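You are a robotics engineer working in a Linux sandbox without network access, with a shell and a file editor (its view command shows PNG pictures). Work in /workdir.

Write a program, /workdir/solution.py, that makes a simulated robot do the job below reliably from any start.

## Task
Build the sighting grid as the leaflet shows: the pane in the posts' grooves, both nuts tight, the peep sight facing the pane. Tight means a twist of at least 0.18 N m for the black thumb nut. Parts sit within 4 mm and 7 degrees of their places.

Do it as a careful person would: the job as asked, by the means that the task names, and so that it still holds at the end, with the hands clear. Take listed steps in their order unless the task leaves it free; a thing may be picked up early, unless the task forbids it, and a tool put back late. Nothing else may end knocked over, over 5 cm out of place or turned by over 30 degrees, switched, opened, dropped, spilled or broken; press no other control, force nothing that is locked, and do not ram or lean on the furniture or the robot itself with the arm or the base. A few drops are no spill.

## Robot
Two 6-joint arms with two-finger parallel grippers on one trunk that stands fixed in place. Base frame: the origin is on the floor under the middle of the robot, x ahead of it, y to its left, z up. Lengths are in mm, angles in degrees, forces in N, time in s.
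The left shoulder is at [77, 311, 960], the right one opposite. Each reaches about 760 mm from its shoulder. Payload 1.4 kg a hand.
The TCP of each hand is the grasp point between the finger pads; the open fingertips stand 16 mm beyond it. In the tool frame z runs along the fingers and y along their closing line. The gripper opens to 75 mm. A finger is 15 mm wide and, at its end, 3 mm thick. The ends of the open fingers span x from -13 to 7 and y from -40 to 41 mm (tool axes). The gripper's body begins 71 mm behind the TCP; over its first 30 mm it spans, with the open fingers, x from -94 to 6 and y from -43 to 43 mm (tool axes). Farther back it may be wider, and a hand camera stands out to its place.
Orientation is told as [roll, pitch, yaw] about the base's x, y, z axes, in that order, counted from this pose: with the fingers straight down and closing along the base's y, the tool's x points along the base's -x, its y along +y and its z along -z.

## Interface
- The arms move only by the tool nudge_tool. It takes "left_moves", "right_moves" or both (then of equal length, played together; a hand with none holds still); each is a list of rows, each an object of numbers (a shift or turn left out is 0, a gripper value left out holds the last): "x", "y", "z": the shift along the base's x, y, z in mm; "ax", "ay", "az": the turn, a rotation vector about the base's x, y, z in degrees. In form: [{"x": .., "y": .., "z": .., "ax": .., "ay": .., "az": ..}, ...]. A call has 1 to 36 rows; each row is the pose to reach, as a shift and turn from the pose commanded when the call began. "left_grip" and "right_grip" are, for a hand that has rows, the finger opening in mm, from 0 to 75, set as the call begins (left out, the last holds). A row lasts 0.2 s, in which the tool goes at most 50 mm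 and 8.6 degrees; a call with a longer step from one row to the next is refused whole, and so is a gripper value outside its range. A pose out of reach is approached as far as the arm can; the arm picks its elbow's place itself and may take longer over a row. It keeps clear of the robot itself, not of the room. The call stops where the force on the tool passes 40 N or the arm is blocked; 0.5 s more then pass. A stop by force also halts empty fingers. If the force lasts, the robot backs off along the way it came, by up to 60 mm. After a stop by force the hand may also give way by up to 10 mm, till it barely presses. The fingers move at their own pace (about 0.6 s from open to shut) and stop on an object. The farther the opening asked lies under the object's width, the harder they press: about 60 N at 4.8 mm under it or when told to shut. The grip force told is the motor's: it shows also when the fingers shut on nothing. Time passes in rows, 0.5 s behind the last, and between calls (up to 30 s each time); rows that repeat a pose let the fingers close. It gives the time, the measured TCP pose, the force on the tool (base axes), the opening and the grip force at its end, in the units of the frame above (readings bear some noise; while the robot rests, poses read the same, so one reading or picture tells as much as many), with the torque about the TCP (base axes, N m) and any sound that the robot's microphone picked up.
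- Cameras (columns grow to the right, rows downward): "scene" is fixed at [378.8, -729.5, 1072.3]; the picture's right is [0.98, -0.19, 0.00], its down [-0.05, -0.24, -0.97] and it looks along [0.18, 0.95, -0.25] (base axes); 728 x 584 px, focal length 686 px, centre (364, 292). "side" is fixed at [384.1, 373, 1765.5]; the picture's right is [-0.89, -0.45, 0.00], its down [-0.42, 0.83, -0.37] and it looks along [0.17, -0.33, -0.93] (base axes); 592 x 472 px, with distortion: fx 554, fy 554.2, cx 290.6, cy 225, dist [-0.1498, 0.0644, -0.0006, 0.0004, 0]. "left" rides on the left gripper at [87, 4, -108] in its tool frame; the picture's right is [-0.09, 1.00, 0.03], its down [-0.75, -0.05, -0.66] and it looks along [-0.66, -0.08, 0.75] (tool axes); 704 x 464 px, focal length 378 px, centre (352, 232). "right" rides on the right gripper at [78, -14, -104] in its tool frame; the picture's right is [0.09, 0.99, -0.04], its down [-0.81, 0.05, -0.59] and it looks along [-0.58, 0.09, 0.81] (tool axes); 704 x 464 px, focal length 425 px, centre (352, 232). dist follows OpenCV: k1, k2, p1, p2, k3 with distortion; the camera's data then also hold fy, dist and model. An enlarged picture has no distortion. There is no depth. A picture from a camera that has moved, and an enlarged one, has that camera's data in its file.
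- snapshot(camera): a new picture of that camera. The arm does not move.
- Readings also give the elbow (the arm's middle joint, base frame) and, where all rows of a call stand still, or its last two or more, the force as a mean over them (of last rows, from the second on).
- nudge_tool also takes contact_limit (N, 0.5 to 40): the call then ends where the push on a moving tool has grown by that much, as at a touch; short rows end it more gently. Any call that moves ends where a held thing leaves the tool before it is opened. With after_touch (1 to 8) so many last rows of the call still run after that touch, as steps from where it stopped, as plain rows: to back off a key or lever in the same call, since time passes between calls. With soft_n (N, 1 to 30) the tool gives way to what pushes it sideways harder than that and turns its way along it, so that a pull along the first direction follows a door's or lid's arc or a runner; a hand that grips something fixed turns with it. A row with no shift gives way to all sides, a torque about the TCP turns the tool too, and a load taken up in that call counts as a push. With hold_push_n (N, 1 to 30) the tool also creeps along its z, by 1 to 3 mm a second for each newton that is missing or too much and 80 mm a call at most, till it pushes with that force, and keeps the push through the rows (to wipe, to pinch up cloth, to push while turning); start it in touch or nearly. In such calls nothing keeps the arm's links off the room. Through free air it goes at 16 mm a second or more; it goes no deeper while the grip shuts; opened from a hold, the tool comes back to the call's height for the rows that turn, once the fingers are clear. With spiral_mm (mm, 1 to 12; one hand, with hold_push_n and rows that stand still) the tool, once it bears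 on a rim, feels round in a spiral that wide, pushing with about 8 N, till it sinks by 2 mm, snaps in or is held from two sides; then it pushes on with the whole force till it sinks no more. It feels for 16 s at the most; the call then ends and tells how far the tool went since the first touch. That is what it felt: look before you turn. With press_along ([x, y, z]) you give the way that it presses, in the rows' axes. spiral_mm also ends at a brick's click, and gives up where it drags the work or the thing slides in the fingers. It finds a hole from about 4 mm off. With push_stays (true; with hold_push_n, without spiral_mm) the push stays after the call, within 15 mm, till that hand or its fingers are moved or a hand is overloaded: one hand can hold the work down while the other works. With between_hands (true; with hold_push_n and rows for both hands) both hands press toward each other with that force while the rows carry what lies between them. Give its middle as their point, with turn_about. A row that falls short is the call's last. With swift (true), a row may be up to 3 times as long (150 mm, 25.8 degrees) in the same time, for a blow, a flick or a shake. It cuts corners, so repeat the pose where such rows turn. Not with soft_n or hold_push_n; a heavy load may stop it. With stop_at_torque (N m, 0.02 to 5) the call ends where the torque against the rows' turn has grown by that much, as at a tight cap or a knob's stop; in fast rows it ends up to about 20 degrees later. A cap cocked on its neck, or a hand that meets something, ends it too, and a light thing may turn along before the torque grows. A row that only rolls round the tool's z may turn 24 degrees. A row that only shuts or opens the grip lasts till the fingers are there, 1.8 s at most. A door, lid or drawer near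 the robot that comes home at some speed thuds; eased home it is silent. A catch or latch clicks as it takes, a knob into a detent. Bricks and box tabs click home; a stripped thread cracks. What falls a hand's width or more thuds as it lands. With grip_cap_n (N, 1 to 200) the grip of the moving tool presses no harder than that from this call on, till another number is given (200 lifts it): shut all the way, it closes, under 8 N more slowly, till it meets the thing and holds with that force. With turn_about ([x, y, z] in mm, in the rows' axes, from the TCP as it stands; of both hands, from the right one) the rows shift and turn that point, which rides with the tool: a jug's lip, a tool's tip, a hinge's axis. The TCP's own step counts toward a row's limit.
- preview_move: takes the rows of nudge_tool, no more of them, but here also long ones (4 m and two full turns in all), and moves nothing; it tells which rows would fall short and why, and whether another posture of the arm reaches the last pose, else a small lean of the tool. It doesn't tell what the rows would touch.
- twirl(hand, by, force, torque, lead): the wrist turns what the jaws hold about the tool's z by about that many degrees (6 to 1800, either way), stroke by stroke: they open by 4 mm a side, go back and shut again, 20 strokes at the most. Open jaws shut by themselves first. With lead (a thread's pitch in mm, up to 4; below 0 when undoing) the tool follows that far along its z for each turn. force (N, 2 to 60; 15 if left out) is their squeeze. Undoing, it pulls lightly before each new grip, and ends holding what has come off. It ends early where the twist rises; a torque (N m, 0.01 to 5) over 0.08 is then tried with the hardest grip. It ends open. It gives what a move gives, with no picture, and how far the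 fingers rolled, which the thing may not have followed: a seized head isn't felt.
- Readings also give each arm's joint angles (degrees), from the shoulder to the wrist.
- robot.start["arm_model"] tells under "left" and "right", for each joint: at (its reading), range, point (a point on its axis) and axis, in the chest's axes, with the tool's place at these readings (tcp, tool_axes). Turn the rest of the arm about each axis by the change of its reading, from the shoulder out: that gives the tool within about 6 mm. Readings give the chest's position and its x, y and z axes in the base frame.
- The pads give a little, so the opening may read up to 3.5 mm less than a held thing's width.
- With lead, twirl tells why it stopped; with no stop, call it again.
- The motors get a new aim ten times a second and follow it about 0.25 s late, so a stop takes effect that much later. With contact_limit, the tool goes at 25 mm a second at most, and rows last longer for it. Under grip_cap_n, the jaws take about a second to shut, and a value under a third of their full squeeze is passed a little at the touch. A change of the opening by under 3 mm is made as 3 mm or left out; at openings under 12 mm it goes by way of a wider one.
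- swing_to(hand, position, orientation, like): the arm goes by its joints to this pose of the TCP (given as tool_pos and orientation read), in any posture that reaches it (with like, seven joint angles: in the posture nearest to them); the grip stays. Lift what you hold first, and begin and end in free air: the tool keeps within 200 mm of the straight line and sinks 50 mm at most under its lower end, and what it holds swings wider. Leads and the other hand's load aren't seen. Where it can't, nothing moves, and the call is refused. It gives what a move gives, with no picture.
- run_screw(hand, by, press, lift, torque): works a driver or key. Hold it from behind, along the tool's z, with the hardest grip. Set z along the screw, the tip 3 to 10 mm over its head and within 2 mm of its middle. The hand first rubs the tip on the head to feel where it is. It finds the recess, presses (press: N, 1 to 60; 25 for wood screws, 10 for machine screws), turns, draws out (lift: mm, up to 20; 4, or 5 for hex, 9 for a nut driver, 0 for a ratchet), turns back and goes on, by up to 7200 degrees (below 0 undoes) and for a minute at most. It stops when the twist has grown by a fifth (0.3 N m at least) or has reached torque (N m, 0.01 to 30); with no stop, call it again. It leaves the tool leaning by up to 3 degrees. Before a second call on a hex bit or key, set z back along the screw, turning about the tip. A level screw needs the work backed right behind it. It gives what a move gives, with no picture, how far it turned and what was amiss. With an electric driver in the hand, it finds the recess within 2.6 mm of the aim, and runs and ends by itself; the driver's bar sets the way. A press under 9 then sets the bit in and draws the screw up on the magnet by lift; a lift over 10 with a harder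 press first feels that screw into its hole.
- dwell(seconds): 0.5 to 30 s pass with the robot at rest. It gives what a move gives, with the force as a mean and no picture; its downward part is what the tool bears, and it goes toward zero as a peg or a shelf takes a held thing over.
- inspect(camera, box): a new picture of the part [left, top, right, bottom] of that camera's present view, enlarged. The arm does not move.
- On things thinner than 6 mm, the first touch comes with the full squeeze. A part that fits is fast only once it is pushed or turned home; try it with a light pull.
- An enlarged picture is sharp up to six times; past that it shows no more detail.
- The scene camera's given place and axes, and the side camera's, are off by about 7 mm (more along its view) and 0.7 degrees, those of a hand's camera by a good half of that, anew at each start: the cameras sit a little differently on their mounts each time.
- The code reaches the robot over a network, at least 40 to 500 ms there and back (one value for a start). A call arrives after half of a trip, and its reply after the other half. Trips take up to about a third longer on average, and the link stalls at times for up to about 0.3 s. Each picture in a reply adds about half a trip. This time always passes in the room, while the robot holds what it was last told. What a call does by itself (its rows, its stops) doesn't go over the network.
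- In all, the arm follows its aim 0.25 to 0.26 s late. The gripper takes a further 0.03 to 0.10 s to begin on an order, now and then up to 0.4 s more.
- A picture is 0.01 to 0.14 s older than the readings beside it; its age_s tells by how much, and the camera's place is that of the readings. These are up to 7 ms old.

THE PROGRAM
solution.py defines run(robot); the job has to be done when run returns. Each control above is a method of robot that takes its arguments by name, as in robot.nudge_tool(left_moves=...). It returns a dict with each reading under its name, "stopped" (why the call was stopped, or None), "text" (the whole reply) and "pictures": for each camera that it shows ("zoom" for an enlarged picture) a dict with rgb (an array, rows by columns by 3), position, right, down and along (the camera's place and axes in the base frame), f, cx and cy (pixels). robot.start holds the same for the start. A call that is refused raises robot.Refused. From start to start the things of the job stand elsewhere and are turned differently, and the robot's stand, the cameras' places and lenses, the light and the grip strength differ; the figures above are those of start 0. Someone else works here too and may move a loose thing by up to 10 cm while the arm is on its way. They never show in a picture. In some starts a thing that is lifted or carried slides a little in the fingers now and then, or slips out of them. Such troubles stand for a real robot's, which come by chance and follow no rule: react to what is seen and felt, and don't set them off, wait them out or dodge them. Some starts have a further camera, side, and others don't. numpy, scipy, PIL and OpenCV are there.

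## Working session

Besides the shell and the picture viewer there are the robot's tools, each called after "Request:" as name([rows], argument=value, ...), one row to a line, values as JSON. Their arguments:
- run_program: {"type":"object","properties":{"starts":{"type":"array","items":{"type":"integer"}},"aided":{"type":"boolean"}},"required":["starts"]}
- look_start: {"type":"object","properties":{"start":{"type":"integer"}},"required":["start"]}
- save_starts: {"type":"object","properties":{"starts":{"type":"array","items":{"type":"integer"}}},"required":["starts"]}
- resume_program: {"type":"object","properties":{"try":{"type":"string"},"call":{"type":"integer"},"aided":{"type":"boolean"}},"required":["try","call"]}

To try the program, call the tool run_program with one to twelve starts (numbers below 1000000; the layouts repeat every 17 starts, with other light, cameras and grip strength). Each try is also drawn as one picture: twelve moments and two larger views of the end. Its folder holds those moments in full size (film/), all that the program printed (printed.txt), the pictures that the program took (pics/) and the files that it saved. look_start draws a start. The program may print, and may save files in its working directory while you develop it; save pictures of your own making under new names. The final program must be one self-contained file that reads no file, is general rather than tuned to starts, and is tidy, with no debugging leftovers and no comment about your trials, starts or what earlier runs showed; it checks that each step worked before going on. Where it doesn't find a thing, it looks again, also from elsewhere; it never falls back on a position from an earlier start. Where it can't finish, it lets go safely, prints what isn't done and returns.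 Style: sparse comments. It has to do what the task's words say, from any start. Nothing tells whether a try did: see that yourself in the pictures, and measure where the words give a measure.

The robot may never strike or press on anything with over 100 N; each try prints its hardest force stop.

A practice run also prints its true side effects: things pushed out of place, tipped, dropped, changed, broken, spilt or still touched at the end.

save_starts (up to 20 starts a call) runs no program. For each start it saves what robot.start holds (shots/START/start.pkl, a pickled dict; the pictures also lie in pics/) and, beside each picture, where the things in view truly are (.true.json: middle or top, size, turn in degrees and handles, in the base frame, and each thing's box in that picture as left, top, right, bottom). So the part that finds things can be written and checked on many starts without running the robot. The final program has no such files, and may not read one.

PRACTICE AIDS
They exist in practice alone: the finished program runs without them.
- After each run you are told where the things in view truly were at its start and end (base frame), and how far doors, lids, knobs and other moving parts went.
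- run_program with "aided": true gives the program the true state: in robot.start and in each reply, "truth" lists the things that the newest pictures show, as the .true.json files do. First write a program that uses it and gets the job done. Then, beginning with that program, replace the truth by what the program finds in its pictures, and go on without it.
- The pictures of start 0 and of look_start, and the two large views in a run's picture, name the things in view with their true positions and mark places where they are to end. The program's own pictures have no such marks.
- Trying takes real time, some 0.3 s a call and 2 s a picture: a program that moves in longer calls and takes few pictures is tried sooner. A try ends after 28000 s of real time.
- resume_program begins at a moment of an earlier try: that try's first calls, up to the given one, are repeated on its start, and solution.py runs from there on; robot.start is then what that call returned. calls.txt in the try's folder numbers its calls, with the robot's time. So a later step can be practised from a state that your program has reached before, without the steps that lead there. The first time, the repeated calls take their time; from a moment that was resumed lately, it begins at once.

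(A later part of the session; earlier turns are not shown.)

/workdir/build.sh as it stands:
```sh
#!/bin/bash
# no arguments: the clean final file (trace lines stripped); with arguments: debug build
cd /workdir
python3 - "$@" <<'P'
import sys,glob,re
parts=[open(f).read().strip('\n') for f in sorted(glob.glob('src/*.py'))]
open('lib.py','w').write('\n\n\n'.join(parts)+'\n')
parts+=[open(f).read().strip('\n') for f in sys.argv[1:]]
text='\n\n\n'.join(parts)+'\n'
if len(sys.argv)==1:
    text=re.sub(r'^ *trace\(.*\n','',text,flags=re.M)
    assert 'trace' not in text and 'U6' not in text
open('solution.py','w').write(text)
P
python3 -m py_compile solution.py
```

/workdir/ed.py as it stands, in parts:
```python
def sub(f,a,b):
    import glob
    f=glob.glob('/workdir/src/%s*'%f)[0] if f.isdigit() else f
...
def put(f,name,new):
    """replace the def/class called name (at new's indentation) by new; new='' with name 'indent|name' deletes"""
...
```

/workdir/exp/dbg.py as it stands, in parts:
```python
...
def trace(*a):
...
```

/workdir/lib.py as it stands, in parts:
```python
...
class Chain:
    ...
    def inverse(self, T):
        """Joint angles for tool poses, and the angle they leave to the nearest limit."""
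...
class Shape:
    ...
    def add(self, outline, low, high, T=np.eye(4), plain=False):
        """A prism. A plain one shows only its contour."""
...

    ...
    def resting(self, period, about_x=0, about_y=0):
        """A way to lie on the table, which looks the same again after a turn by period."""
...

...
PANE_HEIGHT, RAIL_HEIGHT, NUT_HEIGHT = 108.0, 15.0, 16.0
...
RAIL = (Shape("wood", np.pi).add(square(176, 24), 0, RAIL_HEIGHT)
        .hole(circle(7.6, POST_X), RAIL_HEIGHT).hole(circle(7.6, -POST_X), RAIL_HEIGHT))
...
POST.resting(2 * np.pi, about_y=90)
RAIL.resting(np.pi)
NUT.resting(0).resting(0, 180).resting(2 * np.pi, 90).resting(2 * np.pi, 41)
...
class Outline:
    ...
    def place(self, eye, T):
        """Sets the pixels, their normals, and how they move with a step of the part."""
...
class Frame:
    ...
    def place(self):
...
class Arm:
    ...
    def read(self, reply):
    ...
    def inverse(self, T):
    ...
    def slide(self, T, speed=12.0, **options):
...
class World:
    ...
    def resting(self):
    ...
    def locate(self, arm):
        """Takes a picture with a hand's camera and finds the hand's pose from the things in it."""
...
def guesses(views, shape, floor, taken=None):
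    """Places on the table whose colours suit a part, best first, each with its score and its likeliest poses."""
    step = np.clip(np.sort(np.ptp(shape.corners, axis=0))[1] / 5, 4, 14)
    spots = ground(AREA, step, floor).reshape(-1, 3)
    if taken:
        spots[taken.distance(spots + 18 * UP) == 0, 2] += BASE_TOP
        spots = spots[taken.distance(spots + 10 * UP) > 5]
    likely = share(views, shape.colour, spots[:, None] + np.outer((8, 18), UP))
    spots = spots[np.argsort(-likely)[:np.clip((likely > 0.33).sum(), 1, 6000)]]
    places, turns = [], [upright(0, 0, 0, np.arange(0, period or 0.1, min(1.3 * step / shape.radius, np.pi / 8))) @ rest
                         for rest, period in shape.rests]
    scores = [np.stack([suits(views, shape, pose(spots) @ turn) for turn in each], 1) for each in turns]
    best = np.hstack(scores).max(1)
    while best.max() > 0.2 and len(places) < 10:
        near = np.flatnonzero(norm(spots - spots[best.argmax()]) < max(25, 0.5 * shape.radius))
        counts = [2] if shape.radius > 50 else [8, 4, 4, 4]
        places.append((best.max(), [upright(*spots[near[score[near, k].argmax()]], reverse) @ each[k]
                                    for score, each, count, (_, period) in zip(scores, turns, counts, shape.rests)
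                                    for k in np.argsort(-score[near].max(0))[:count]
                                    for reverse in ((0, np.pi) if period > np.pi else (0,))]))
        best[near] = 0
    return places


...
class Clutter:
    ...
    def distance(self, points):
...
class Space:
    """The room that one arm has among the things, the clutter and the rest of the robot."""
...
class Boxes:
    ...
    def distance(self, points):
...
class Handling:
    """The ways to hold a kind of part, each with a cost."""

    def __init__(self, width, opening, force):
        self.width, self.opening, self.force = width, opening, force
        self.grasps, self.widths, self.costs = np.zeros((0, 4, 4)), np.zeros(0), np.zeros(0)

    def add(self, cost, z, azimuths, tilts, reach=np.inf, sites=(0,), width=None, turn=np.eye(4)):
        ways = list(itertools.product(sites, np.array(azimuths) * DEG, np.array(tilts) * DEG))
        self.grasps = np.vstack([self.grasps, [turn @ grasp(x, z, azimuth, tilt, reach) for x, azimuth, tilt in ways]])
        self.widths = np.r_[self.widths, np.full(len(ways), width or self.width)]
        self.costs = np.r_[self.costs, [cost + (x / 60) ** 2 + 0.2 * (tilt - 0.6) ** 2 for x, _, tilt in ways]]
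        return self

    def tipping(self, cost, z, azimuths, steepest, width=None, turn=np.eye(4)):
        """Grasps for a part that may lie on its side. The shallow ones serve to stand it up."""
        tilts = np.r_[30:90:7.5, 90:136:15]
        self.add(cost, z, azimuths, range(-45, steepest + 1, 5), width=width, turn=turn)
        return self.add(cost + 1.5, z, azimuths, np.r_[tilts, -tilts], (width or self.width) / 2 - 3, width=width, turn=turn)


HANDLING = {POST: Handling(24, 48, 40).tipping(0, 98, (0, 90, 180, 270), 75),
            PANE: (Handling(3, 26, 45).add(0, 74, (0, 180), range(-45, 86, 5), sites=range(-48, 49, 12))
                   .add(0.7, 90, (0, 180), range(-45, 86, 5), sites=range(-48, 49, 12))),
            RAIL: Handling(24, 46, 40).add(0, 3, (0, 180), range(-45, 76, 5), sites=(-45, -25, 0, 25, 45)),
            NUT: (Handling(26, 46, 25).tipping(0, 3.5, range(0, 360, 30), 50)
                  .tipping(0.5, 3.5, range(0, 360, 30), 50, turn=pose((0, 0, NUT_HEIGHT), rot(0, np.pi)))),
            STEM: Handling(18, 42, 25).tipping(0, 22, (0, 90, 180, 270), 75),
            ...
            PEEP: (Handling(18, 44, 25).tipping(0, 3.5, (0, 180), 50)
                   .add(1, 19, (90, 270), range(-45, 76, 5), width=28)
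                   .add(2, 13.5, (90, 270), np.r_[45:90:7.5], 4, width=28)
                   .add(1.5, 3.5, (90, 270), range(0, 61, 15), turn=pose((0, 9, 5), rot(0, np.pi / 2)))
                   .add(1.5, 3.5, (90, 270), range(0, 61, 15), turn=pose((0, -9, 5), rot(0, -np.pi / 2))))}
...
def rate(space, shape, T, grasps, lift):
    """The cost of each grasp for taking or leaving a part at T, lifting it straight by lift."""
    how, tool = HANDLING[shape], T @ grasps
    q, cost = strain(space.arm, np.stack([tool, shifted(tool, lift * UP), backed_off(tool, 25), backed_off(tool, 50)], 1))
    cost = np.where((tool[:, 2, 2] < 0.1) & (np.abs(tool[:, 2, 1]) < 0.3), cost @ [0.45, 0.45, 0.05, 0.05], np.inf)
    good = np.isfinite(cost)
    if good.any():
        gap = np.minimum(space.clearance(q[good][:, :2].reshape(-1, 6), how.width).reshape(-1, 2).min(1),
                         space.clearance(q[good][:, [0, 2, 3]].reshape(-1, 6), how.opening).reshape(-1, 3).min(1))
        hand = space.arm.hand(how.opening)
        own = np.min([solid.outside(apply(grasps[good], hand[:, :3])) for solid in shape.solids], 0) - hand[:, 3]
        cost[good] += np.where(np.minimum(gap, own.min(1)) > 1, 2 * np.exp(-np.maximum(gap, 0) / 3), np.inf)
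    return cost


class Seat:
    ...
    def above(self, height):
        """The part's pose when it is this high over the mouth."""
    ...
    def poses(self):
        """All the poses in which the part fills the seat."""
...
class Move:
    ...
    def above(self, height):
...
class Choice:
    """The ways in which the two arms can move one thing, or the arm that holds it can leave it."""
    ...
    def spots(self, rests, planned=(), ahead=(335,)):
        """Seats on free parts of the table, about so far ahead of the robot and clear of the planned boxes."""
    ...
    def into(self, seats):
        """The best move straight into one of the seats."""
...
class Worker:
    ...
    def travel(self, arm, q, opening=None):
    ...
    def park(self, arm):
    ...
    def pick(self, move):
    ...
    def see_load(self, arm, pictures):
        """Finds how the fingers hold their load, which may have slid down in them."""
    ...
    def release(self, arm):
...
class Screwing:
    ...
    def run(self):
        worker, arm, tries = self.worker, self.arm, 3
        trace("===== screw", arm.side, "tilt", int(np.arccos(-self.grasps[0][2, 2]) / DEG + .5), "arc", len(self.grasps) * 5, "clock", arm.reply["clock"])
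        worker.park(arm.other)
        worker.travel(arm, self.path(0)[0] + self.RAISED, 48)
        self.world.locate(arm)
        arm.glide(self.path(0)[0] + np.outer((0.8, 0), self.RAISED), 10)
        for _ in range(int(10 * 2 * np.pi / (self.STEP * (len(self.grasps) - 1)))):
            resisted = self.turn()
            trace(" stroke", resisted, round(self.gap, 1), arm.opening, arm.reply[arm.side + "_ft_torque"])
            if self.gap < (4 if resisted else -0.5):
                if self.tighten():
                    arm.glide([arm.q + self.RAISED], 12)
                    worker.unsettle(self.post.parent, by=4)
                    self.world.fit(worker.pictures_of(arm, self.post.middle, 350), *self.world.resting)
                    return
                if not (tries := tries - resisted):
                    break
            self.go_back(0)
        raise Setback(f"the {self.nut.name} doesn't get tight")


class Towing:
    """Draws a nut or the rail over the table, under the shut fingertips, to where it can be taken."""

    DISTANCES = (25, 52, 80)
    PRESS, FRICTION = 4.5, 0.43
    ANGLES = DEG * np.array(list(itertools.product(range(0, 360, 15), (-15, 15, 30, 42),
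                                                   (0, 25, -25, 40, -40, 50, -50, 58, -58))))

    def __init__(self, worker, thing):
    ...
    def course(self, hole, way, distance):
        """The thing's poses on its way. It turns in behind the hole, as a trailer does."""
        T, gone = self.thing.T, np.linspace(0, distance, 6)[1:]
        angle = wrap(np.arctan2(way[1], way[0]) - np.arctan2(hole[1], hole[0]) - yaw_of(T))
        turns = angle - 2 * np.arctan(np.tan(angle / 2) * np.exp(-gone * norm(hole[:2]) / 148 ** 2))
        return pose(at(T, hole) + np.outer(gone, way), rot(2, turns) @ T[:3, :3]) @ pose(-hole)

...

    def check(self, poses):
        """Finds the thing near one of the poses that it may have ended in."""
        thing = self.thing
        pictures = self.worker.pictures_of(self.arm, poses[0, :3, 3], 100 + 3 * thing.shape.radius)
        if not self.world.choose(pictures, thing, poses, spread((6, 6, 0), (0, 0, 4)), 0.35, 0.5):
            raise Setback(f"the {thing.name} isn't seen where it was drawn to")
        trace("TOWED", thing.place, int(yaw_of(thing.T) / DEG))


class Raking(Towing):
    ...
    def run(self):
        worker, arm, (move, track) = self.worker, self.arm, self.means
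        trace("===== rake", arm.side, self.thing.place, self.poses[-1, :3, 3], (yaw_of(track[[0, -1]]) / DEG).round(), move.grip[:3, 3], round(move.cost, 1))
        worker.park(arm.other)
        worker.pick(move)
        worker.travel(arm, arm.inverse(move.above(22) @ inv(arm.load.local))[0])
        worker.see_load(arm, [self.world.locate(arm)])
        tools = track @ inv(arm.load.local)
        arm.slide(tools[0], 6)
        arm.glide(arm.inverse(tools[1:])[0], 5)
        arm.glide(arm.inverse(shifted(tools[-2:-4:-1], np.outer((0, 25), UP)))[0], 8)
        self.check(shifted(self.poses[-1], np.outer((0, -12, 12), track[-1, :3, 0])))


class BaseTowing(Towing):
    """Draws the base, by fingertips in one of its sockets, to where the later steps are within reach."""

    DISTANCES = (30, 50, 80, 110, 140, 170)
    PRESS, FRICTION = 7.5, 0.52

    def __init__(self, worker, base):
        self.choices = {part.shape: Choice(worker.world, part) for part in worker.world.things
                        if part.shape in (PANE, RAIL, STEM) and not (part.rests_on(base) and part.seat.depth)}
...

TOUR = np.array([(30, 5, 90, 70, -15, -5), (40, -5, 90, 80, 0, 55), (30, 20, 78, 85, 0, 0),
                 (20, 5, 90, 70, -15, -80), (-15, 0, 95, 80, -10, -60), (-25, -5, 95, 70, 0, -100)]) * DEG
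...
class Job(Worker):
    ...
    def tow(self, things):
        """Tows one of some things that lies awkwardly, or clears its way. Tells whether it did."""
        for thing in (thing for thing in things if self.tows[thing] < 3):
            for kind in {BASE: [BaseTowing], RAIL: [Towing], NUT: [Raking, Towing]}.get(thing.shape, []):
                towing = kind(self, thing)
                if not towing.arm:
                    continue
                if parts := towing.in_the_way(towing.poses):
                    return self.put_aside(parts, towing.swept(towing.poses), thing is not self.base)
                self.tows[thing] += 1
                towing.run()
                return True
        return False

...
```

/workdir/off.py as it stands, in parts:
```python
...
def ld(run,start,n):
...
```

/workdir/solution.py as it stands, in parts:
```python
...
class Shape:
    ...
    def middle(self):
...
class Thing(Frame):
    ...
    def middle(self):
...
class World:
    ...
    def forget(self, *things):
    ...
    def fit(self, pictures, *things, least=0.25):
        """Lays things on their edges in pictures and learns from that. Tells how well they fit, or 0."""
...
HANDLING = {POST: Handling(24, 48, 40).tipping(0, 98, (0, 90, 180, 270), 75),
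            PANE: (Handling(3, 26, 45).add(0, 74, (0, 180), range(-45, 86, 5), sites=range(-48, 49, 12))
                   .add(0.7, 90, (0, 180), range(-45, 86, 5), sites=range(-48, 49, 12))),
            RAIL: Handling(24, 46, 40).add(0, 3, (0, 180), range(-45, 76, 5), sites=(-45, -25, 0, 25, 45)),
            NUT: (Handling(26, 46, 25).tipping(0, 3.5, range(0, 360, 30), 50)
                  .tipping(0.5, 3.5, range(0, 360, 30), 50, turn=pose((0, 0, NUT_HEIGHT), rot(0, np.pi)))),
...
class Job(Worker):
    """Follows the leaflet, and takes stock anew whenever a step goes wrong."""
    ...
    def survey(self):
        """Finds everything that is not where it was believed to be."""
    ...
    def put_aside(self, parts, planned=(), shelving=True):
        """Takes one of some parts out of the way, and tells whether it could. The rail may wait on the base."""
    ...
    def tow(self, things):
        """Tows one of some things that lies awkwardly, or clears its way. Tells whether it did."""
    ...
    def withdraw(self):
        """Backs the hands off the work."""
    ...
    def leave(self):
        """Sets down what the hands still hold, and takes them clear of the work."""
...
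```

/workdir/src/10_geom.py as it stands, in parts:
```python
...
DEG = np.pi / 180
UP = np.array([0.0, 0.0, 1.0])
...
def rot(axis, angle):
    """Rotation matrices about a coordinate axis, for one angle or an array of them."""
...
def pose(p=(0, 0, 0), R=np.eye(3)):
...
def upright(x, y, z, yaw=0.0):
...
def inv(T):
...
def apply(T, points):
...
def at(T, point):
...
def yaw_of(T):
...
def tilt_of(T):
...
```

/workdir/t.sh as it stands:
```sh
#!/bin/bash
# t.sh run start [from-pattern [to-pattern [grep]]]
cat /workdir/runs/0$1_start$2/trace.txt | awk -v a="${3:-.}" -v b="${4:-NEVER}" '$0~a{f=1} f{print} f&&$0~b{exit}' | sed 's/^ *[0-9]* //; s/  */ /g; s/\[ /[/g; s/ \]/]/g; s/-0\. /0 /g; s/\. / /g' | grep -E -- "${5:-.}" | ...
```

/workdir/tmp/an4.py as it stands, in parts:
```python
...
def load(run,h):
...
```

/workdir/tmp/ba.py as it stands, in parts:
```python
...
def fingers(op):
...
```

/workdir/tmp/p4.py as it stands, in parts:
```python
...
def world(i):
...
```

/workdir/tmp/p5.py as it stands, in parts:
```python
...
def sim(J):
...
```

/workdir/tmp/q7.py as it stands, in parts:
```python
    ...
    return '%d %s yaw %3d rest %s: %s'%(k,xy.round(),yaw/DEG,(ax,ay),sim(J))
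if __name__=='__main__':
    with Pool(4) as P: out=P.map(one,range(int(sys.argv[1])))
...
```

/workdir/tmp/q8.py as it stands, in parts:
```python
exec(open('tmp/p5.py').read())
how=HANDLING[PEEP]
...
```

```bash
cd /workdir && grep -n -A4 "def yaw_of\|def tilt_of\|def upright" src/10_geom.py; python3 - <<'E'
from ed import *
sub('25','RAIL.resting(np.pi)','RAIL.resting(np.pi).resting(np.pi, 90)')
sub('65','counts = [2] if','counts = [2, 2] if')
sub('70','''    """The ways to hold a kind of part, each with a cost."""

    def __init__(self, width, opening, force):
        self.width, self.opening, self.force = width, opening, force''','''    """The ways to hold a kind of part, each with a cost. The fingers' closing line may rise by slope."""

    def __init__(self, width, opening, force, slope=0.3):
        self.width, self.opening, self.force, self.slope = width, opening, force, slope''')
sub('70','(np.abs(tool[:, 2, 1]) < 0.3)','(np.abs(tool[:, 2, 1]) < how.slope)')
sub('70','''        return self.add(cost + 1.5, z, azimuths, np.r_[tilts, -tilts], (width or self.width) / 2 - 3, width=width, turn=turn)
''','''        return self.add(cost + 1.5, z, azimuths, np.r_[tilts, -tilts], (width or self.width) / 2 - 3, width=width, turn=turn)

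    def rolled(self, level, z, azimuths, **how):
        """Grasps at some level of a part that has rolled by a quarter turn about its x."""
        for side in (1, -1):
            turn = pose((0, side * self.width / 2, level), rot(0, side * np.pi / 2))
            self.add(1.5, z, azimuths, range(0, 61, 15), turn=turn, **how)
        return self
''')
sub('70','''            RAIL: Handling(24, 46, 40).add(0, 3, (0, 180), range(-45, 76, 5), sites=(-45, -25, 0, 25, 45)),''',
'''            RAIL: (Handling(24, 46, 40, 0.75).add(0, 3, (0, 180), range(-45, 76, 5), sites=(-45, -25, 0, 25, 45))
                   .rolled(RAIL_HEIGHT / 2, 14, (0, 180), sites=(-25, 0, 25), width=RAIL_HEIGHT)),''')
sub('70','''width=28)
                   .add(1.5, 3.5, (90, 270), range(0, 61, 15), turn=pose((0, 9, 5), rot(0, np.pi / 2)))
                   .add(1.5, 3.5, (90, 270), range(0, 61, 15), turn=pose((0, -9, 5), rot(0, -np.pi / 2))))}''','''width=28)
                   .rolled(5, 3.5, (90, 270)))}''')
sub('87','''    def check(self, poses):''','''    def bring(self, move):
        """Takes a part and holds it where the move ends."""
        worker, arm = self.worker, self.arm
        worker.park(arm.other)
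        worker.pick(move)
        worker.travel(arm, arm.inverse(move.above(22) @ inv(arm.load.local))[0])
        worker.see_load(arm, [self.world.locate(arm)])
        arm.slide(move.above(0) @ inv(arm.load.local), 6)

    def check(self, poses):''')
sub('87','''        worker, arm, (move, track) = self.worker, self.arm, self.means
''','''        arm, (move, track) = self.arm, self.means
''')
sub('87','''        worker.park(arm.other)
        worker.pick(move)
        worker.travel(arm, arm.inverse(move.above(22) @ inv(arm.load.local))[0])
        worker.see_load(arm, [self.world.locate(arm)])
        tools = track @ inv(arm.load.local)
        arm.slide(tools[0], 6)
''','''        self.bring(move)
        tools = track @ inv(arm.load.local)
''')
sub('87','''class BaseTowing(Towing):''','''class Laying(Towing):
    """Lays the rail flat if it stands on its narrow side: it is let go just over the table, leaning past its balance."""

    LEANING = [(pose(19 * UP, rot(0, roll * DEG)) @ pose(-RAIL.middle), np.pi) for roll in range(45, 360, 90)]

    def hardship(self, T):
        return 8 * (tilt_of(T) > 1)

    def plan(self, best):
        choice = Choice(self.world, self.thing)
        if move := choice.into(choice.spots(self.LEANING, ahead=(335, 480))):
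            T = move.above(0)
            flat = upright(*at(T, RAIL.middle)[:2], self.world.table.place[2], np.arctan2(T[1, 0], T[0, 0]))
            self.arm, self.means, self.poses = move.arm, move, flat @ pose(np.outer((0, 10, -10), (0, 1, 0)))

    def in_the_way(self, poses):
        return []

    def run(self):
        trace("===== lay", self.arm.side, self.thing.place, self.poses[0, :3, 3], round(self.means.cost, 1))
        self.bring(self.means)
        self.worker.release(self.arm)
        self.check(self.poses)


class BaseTowing(Towing):''')
sub('90','RAIL: [Towing]','RAIL: [Laying, Towing]')
E
./build.sh exp/dbg.py; ./t.sh 52 170051 . NEVER "STEP|=====" | paste - - | cut -c1-80; cat > tmp/q10.py <<'E'
exec(open('tmp/p5.py').read())
from multiprocessing import Pool
def lay(s):
    m=s.means; T=m.above(0)@m.grip; s.world.put(s.thing,s.poses[0],np.zeros(6)); s.world.note='lay %s %.1f %s yaw %d z %s'%(s.arm.side,m.cost,s.poses[0,:2,3].round(),yaw_of(s.poses[0])/DEG,T[:3,2].round(1))
Laying.run=lay
def one(k):
    rng=np.random.default_rng(k)
    w,J=ld(52,170051,sys.argv[2]); p=J.parts[3]; J.failed=[]; w.note=''
    sp=Space(w,w.arms[0],[p],True)
    while True:
        xy=J.base.place[:2]+rng.uniform((-220,-300),(60,300)); yaw=rng.uniform(0,2*np.pi)
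        T=upright(*xy,w.table.place[2],yaw)@RAIL.rests[1][0]
        pts=apply(T,RAIL.sketch)
        if min(sp.boxes.distance(pts).min(), w.clutter.distance(pts).min())>10: break
    w.put(p,T,np.zeros(6)); p.seat=None
    return '%d %s yaw %3d: %s | %s'%(k,xy.round(),yaw/DEG,sim(J)[:40],w.note)
if __name__=='__main__':
    with Pool(2) as P: out=P.map(one,range(int(sys.argv[1])))
    for o in out: print(o)
E
```

```text
42:def upright(x, y, z, yaw=0.0):
43-    return pose(np.stack(np.broadcast_arrays(x, y, z), -1), rot(2, yaw))
44-
45-
46-def inv(T):
--
95:def yaw_of(T):
96-    return np.arctan2(T[..., 1, 0], T[..., 0, 0])
97-
98-
99:def tilt_of(T):
100-    return np.arccos(np.clip(T[..., 2, 2], -1, 1))
101-
102-
103-def wrap(angle, period=2 * np.pi):
STEP 1 clock 49.8	===== rail on the table right 1.3 tilt 35 clock 49.8
STEP 2 clock 117.4	===== tow base left [2.13 -47.25 21.68] [-164.87 -43.69 0.] [
STEP 3 clock 157.0	===== post in socket 1 right 0.7 tilt 65 clock 157.0
STEP 4 clock 213.2	===== post turned wrongly in socket 2 right 3.5 tilt 70 clock
STEP 5 clock 267.9	===== post in socket 2 right 0.7 tilt 50 clock 267.9
STEP 6 clock 320.6	===== pane in the grooves left 2.4 tilt 59 clock 320.6
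STEP 7 clock 387.2	===== rail on the posts right 2.6 tilt 50 clock 387.2
STEP 8 clock 469.4	===== rail on the posts right 2.7 tilt 50 clock 469.4
STEP 9 clock 556.4	===== nut on stud 1 left 0.7 tilt 49 clock 556.4
STEP 10 clock 609.9	===== screw left tilt 35 arc 135 clock 609.9
STEP 11 clock 883.6	===== nut on stud 2 right 0.6 tilt 50 clock 883.6
STEP 12 clock 936.8	===== screw right tilt 50 arc 130 clock 936.8
STEP 13 clock 1241.7	===== stem in the base left 0.6 tilt 40 clock 1241.7
STEP 14 clock 1295.0	===== peep sight on the stem left 1.0 tilt 29 clock 1295.0
STEP 15 clock 1463.0	STEP 16 clock 1548.7
STEP 17 clock 1625.4	STEP 18 clock 1702.1
STEP 19 clock 1778.9	STEP 20 clock 1855.6
```

```bash
cd /workdir && python3 - <<'E'
from ed import *
sub('87','np.arctan2(T[1, 0], T[0, 0]))','yaw_of(T))')
E
./build.sh exp/dbg.py; time OMP_NUM_THREADS=1 python3 tmp/q10.py 14 step7
```

```text
0 [265. 212.] yaw 328: rail 1.7l50 nut 0.7l50 Sl40/135 nut 0.6r | lay left 2.6 [470. 468.] yaw 90 z [ 0.7 -0.  -0.7]
1 [403. 294.] yaw  51: rail 1.7l50 nut 0.7l50 Sl40/135 nut 0.6r | lay left 2.4 [470. 468.] yaw 90 z [ 0.6  0.5 -0.6]
2 [333. -97.] yaw 293: rail 1.7l50 nut 0.7l50 Sl40/135 nut 0.6r | lay left 2.4 [470. 468.] yaw 90 z [ 0.6  0.5 -0.6]
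3 [ 284. -134.] yaw 288: rail 2.6r50 nut 0.7l50 Sl40/135 nut 0.6r | lay right 2.4 [ 446. -420.] yaw 90 z [ 0.6 -0.5 -0.6]
4 [283.  89.] yaw 135: rail 1.7l50 nut 0.7l50 Sl40/135 nut 0.6r | lay left 2.4 [470. 468.] yaw -89 z [ 0.7  0.3 -0.7]
5 [ 340. -243.] yaw 138: rail 2.6r50 nut 0.7l50 Sl40/135 nut 0.6r | lay right 2.4 [ 446. -420.] yaw 90 z [ 0.6 -0.5 -0.6]
6 [365. 317.] yaw 227: rail 1.7l50 nut 0.7l50 Sl40/135 nut 0.6r | lay left 2.4 [470. 468.] yaw -89 z [ 0.6  0.5 -0.6]
7 [323. -96.] yaw 314: rail 1.7l50 nut 0.7l50 Sl40/135 nut 0.6r | lay left 2.4 [470. 468.] yaw 90 z [ 0.6  0.5 -0.6]
8 [352. 317.] yaw 114: rail 1.7l50 nut 0.7l50 Sl40/135 nut 0.6r | lay left 2.4 [470. 468.] yaw -89 z [ 0.6  0.5 -0.6]
9 [501. 275.] yaw   9: rail 1.7l50 nut 0.7l50 Sl40/135 nut 0.6r | lay left 2.4 [470. 468.] yaw 90 z [ 0.6  0.5 -0.6]
10 [302.  32.] yaw  48: rail 2.6r50 nut 0.7l50 Sl40/135 nut 0.6r | lay right 2.4 [ 446. -412.] yaw -89 z [ 0.6 -0.5 -0.6]
11 [296.  24.] yaw 216: rail 2.6r50 nut 0.7l50 Sl40/135 nut 0.6r | lay right 2.5 [ 446. -420.] yaw 90 z [ 0.7 -0.3 -0.7]
12 [330. 292.] yaw  68: rail 1.7l50 nut 0.7l50 Sl40/135 nut 0.6r | lay left 2.4 [470. 468.] yaw 90 z [ 0.6  0.5 -0.6]
13 [502. 237.] yaw 291: rail 1.7l50 nut 0.7l50 Sl40/135 nut 0.6r | lay left 2.7 [470. 468.] yaw 90 z [ 0.6  0.5 -0.6]
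real	1m35.540s
user	2m34.806s
sys	0m0.565s
```

```bash
cd /workdir && cat > exp/edge.py <<'E'
_run = run
def run(robot):
    if os.getcwd().endswith('3001'): return _run(robot)
    job = Job(robot); w = job.world; rail = job.parts[3]
    for arm in w.arms: w.fit([arm.view], *arm.fingers.values())
    job.survey()
    for k in range(2):
        try:
            HANDLING[RAIL].slope = 0.97
            c = Choice(w, rail)
            m = c.into(c.spots([(pose(h*UP, rot(0, r*DEG))@pose(-RAIL.middle), np.pi) for r in (68, -68) for h in (34,)], ahead=(335, 480)))
            HANDLING[RAIL].slope = 0.75
            if not m: print('no forced move'); break
            t = Laying(job, rail); t.arm = m.arm; t.bring(m); job.release(m.arm); w.forget(rail)
            job.survey()
            print('after drop', rail in w.things, rail.middle.round(), int(tilt_of(rail.T)/DEG), open('truth.txt').read().split('top rail')[-1].split('\n')[0])
            if tilt_of(rail.T) > 1:
                print('laid', job.tow([rail]), rail.middle.round(), int(tilt_of(rail.T)/DEG), open('truth.txt').read().split('top rail')[-1].split('\n')[0])
                print('aside', job.put_aside([rail])); break
        except Setback as e:
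            print('Setback', e); job.withdraw(); job.survey()
    job.leave()
E
./build.sh exp/dbg.py exp/edge.py
```

```text
(no output)
```

Request:
run_program(starts=[3001,1,6,13,15], aided=true)

```text
start 3001: the program ran to its end; ended at 1190 s after 648 calls; force stops 0; side effects: none; picture: runs/058_start3001/film.png
truly, at the start (base frame, mm): grid frame base middle [476.0, -81.0, 758.0], turned -106.0 degrees; grooved post middle [432.0, 87.0, 829.0], turned -95.0 degrees; grooved post middle [492.0, 71.0, 829.0], turned 173.0 degrees; grid pane middle [540.0, -270.0, 805.0], turned 7.0 degrees; top rail middle [339.0, 108.0, 754.0], turned -102.0 degrees; sight stem middle [636.0, -76.0, 773.0], turned 64.0 degrees; peep sight middle [697.0, 195.0, 769.0], turned 11.0 degrees; black thumb nut middle [379.0, -325.0, 755.0], turned 143.0 degrees; black thumb nut middle [398.0, -233.0, 755.0], turned -34.0 degrees; post holder middle [492.0, 71.0, 757.0], turned -105.0 degrees; thick thumb middle [476.0, 329.0, 775.0], turned -71.0 degrees; pane holder middle [539.0, -268.0, 759.0], turned -83.0 degrees; prism arm middle [381.0, -400.0, 761.0], turned -138.0 degrees; wooden palm middle [592.0, 349.0, 794.0], turned -151.0 degrees; brass column middle [551.0, -390.0, 824.0], turned -62.0 degrees; column holder middle [551.0, -390.0, 761.0], turned -62.0 degrees
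truly, at the end (base frame, mm): grid frame base middle [476.0, -81.0, 758.0], turned -106.0 degrees; grooved post middle [543.0, -23.0, 830.0], turned -107.0 degrees; grooved post middle [502.0, -166.0, 830.0], turned 71.0 degrees; grid pane middle [523.0, -94.0, 823.0], turned 74.0 degrees; top rail middle [523.0, -95.0, 886.0], turned -106.0 degrees; sight stem middle [427.0, -66.0, 779.0], turned 75.0 degrees; peep sight middle [427.0, -66.0, 817.0], turned -105.0 degrees; black thumb nut middle [502.0, -166.0, 902.0], turned 113.0 degrees; black thumb nut middle [543.0, -23.0, 902.0], turned -10.0 degrees; prism arm middle [381.0, -400.0, 761.0], turned -138.0 degrees; brass column middle [551.0, -390.0, 824.0], turned -62.0 degrees; thick thumb middle [476.0, 329.0, 775.0], turned -71.0 degrees; lucida board middle [437.0, -621.0, 775.0], turned -80.0 degrees; wrist stand middle [538.0, 475.0, 778.0], turned -69.0 degrees; column holder middle [551.0, -390.0, 761.0], turned -62.0 degrees; long finger joint middle [539.0, 593.0, 782.0], turned -99.0 degrees
The sighting grid is built and both nuts are tight. rss 336

start 1: the program ran to its end; ended at 321 s after 129 calls; force stops 0; side effects: none; picture: runs/058_start1/film.png
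truly, at the start (base frame, mm): grid frame base middle [432.0, 0.0, 746.0], turned -97.0 degrees; grooved post middle [365.0, 156.0, 818.0], turned 165.0 degrees; grooved post middle [427.0, 152.0, 818.0], turned 9.0 degrees; grid pane middle [448.0, -192.0, 793.0], turned -16.0 degrees; top rail middle [263.0, -72.0, 743.0], turned -90.0 degrees; sight stem middle [257.0, 134.0, 762.0], turned 79.0 degrees; peep sight middle [230.0, 59.0, 757.0], turned -57.0 degrees; black thumb nut middle [342.0, -300.0, 743.0], turned 54.0 degrees; black thumb nut middle [228.0, -233.0, 743.0], turned -17.0 degrees; post holder middle [427.0, 152.0, 746.0], turned -93.0 degrees; pane holder middle [448.0, -190.0, 747.0], turned -106.0 degrees; wooden palm middle [454.0, 304.0, 783.0], turned -126.0 degrees; thick thumb middle [280.0, 362.0, 763.0], turned -73.0 degrees; brass column middle [451.0, -377.0, 812.0], turned -85.0 degrees; prism arm middle [257.0, -380.0, 750.0], turned -130.0 degrees; column holder middle [451.0, -377.0, 749.0], turned -85.0 degrees
truly, at the end (base frame, mm): grid frame base middle [432.0, 0.0, 746.0], turned -97.0 degrees; grooved post middle [365.0, 156.0, 818.0], turned 165.0 degrees; grooved post middle [427.0, 152.0, 818.0], turned 9.0 degrees; grid pane middle [450.0, -192.0, 793.0], turned -16.0 degrees; top rail middle [310.0, -230.0, 743.0], turned -31.0 degrees; sight stem middle [257.0, 134.0, 762.0], turned 79.0 degrees; peep sight middle [230.0, 59.0, 757.0], turned -57.0 degrees; black thumb nut middle [342.0, -300.0, 743.0], turned 54.0 degrees; black thumb nut middle [228.0, -233.0, 743.0], turned -17.0 degrees; thick thumb middle [280.0, 362.0, 763.0], turned -73.0 degrees; prism arm middle [257.0, -380.0, 750.0], turned -130.0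 degrees; brass column middle [451.0, -377.0, 812.0], turned -85.0 degrees; wrist stand middle [328.0, 510.0, 766.0], turned -78.0 degrees; column holder middle [451.0, -377.0, 749.0], turned -85.0 degrees; lucida board middle [406.0, -591.0, 763.0], turned -96.0 degrees; wooden palm middle [454.0, 304.0, 783.0], turned -126.0 degrees
after drop True [ 310. -221.  742.] 0  [310.0, -224.0, 743.0] -30.0 0
after drop True [ 310. -227.  742.] 0  [310.0, -230.0, 743.0] -31.0 0

start 6: the program ran to its end; ended at 366 s after 123 calls; force stops 0; side effects: none; picture: runs/058_start6/film.png
truly, at the start (base frame, mm): grid frame base middle [551.0, 4.0, 753.0], turned -106.0 degrees; grooved post middle [429.0, -218.0, 824.0], turned 168.0 degrees; grooved post middle [485.0, -243.0, 824.0], turned 66.0 degrees; grid pane middle [535.0, 181.0, 800.0], turned -5.0 degrees; top rail middle [424.0, -57.0, 749.0], turned -101.0 degrees; sight stem middle [327.0, 117.0, 768.0], turned 70.0 degrees; peep sight middle [508.0, 260.0, 763.0], turned -132.0 degrees; black thumb nut middle [316.0, -94.0, 750.0], turned 119.0 degrees; black thumb nut middle [314.0, -235.0, 750.0], turned 85.0 degrees; post holder middle [485.0, -243.0, 752.0], turned -114.0 degrees; prism arm middle [348.0, -376.0, 756.0], turned -76.0 degrees; pane holder middle [535.0, 183.0, 754.0], turned -95.0 degrees; thick thumb middle [449.0, 408.0, 770.0], turned -36.0 degrees; brass column middle [547.0, -405.0, 819.0], turned -108.0 degrees; column holder middle [547.0, -405.0, 756.0], turned -108.0 degrees; wooden palm middle [583.0, 389.0, 789.0], turned -80.0 degrees
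truly, at the end (base frame, mm): grid frame base middle [551.0, 4.0, 753.0], turned -106.0 degrees; grooved post middle [429.0, -218.0, 824.0], turned 168.0 degrees; grooved post middle [485.0, -243.0, 824.0], turned 66.0 degrees; grid pane middle [535.0, 181.0, 800.0], turned -5.0 degrees; top rail middle [410.0, 144.0, 749.0], turned 116.0 degrees; sight stem middle [327.0, 118.0, 768.0], turned 70.0 degrees; peep sight middle [508.0, 260.0, 763.0], turned -132.0 degrees; black thumb nut middle [316.0, -94.0, 750.0], turned 119.0 degrees; black thumb nut middle [314.0, -235.0, 750.0], turned 85.0 degrees; prism arm middle [348.0, -376.0, 756.0], turned -76.0 degrees; thick thumb middle [449.0, 408.0, 770.0], turned -36.0 degrees; brass column middle [547.0, -405.0, 819.0], turned -108.0 degrees; lucida board middle [461.0, -578.0, 770.0], turned -51.0 degrees; column holder middle [547.0, -405.0, 756.0], turned -108.0 degrees; post holder middle [485.0, -243.0, 752.0], turned -114.0 degrees; wooden palm middle [583.0, 389.0, 789.0], turned -80.0 degrees
after drop True [ 434. -146.  747.] 0  [436.0, -148.0, 749.0] 0.0 0
after drop True [409. 147. 748.] 0  [410.0, 144.0, 749.0] 116.0 0

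start 13: the program ran to its end; ended at 358 s after 124 calls; force stops 0; side effects: none; picture: runs/058_start13/film.png
truly, at the start (base frame, mm): grid frame base middle [480.0, 27.0, 757.0], turned -92.0 degrees; grooved post middle [375.0, 255.0, 828.0], turned -179.0 degrees; grooved post middle [437.0, 253.0, 828.0], turned -173.0 degrees; grid pane middle [560.0, -140.0, 804.0], turned 4.0 degrees; top rail middle [296.0, -158.0, 753.0], turned 86.0 degrees; sight stem middle [483.0, 191.0, 772.0], turned 160.0 degrees; peep sight middle [288.0, 121.0, 768.0], turned -64.0 degrees; black thumb nut middle [294.0, 206.0, 754.0], turned -142.0 degrees; black thumb nut middle [595.0, 30.0, 754.0], turned 95.0 degrees; thick thumb middle [351.0, 429.0, 774.0], turned -148.0 degrees; brass column middle [467.0, -284.0, 823.0], turned -135.0 degrees; wrist stand middle [485.0, 558.0, 777.0], turned -46.0 degrees; prism arm middle [362.0, -313.0, 760.0], turned -26.0 degrees; column holder middle [467.0, -284.0, 760.0], turned -135.0 degrees; pane holder middle [560.0, -138.0, 758.0], turned -86.0 degrees; long finger joint middle [425.0, 756.0, 781.0], turned -96.0 degrees
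truly, at the end (base frame, mm): grid frame base middle [481.0, 27.0, 757.0], turned -92.0 degrees; grooved post middle [375.0, 255.0, 828.0], turned -179.0 degrees; grooved post middle [437.0, 253.0, 828.0], turned -173.0 degrees; grid pane middle [560.0, -140.0, 804.0], turned 4.0 degrees; top rail middle [346.0, 174.0, 753.0], turned -180.0 degrees; sight stem middle [483.0, 191.0, 772.0], turned 160.0 degrees; peep sight middle [288.0, 121.0, 768.0], turned -64.0 degrees; black thumb nut middle [294.0, 206.0, 754.0], turned -142.0 degrees; black thumb nut middle [595.0, 30.0, 754.0], turned 95.0 degrees; thick thumb middle [351.0, 429.0, 774.0], turned -148.0 degrees; prism arm middle [362.0, -313.0, 760.0], turned -26.0 degrees; brass column middle [467.0, -284.0, 823.0], turned -135.0 degrees; lucida board middle [462.0, -528.0, 774.0], turned -90.0 degrees; column holder middle [467.0, -284.0, 760.0], turned -135.0 degrees; wrist stand middle [485.0, 558.0, 777.0], turned -46.0 degrees; post holder middle [437.0, 253.0, 756.0], turned -92.0 degrees
after drop True [ 357. -181.  752.] 0  [362.0, -183.0, 753.0] -179.0 0
after drop True [341. 176. 752.] 0  [346.0, 174.0, 753.0] -180.0 0

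start 15: the program ran to its end; ended at 334 s after 127 calls; force stops 0; side effects: none; picture: runs/058_start15/film.png
truly, at the start (base frame, mm): grid frame base middle [489.0, 113.0, 750.0], turned -73.0 degrees; grooved post middle [369.0, 319.0, 821.0], turned 27.0 degrees; grooved post middle [429.0, 336.0, 821.0], turned 3.0 degrees; grid pane middle [505.0, -49.0, 797.0], turned 24.0 degrees; top rail middle [308.0, 109.0, 746.0], turned 103.0 degrees; sight stem middle [581.0, 333.0, 748.0], turned 39.0 degrees; peep sight middle [275.0, 354.0, 761.0], turned -15.0 degrees; black thumb nut middle [366.0, -94.0, 747.0], turned 72.0 degrees; black thumb nut middle [293.0, -24.0, 747.0], turned -114.0 degrees; thick thumb middle [333.0, 470.0, 767.0], turned -46.0 degrees; post holder middle [429.0, 336.0, 749.0], turned -75.0 degrees; pane holder middle [505.0, -47.0, 751.0], turned -66.0 degrees; prism arm middle [396.0, -217.0, 753.0], turned -51.0 degrees; wooden palm middle [493.0, 483.0, 786.0], turned -139.0 degrees; brass column middle [545.0, -177.0, 816.0], turned -76.0 degrees; column holder middle [545.0, -177.0, 753.0], turned -76.0 degrees
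truly, at the end (base frame, mm): grid frame base middle [489.0, 113.0, 750.0], turned -73.0 degrees; grooved post middle [369.0, 319.0, 821.0], turned 27.0 degrees; grooved post middle [429.0, 336.0, 821.0], turned 3.0 degrees; grid pane middle [505.0, -49.0, 797.0], turned 24.0 degrees; top rail middle [429.0, -311.0, 746.0], turned 30.0 degrees; sight stem middle [581.0, 333.0, 748.0], turned 39.0 degrees; peep sight middle [275.0, 354.0, 761.0], turned -15.0 degrees; black thumb nut middle [366.0, -94.0, 747.0], turned 72.0 degrees; black thumb nut middle [293.0, -24.0, 747.0], turned -114.0 degrees; thick thumb middle [333.0, 470.0, 767.0], turned -46.0 degrees; wooden palm middle [493.0, 483.0, 786.0], turned -139.0 degrees; post holder middle [429.0, 336.0, 749.0], turned -75.0 degrees; lucida board middle [522.0, -423.0, 767.0], turned -58.0 degrees; prism arm middle [396.0, -217.0, 753.0], turned -51.0 degrees; wrist stand middle [444.0, 725.0, 770.0], turned -64.0 degrees; brass column middle [545.0, -177.0, 816.0], turned -76.0 degrees
after drop True [336. 274. 745.] 0  [337.0, 268.0, 746.0] 151.0 0
after drop True [ 425. -308.  744.] 0  [429.0, -311.0, 746.0] 30.0 0
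```

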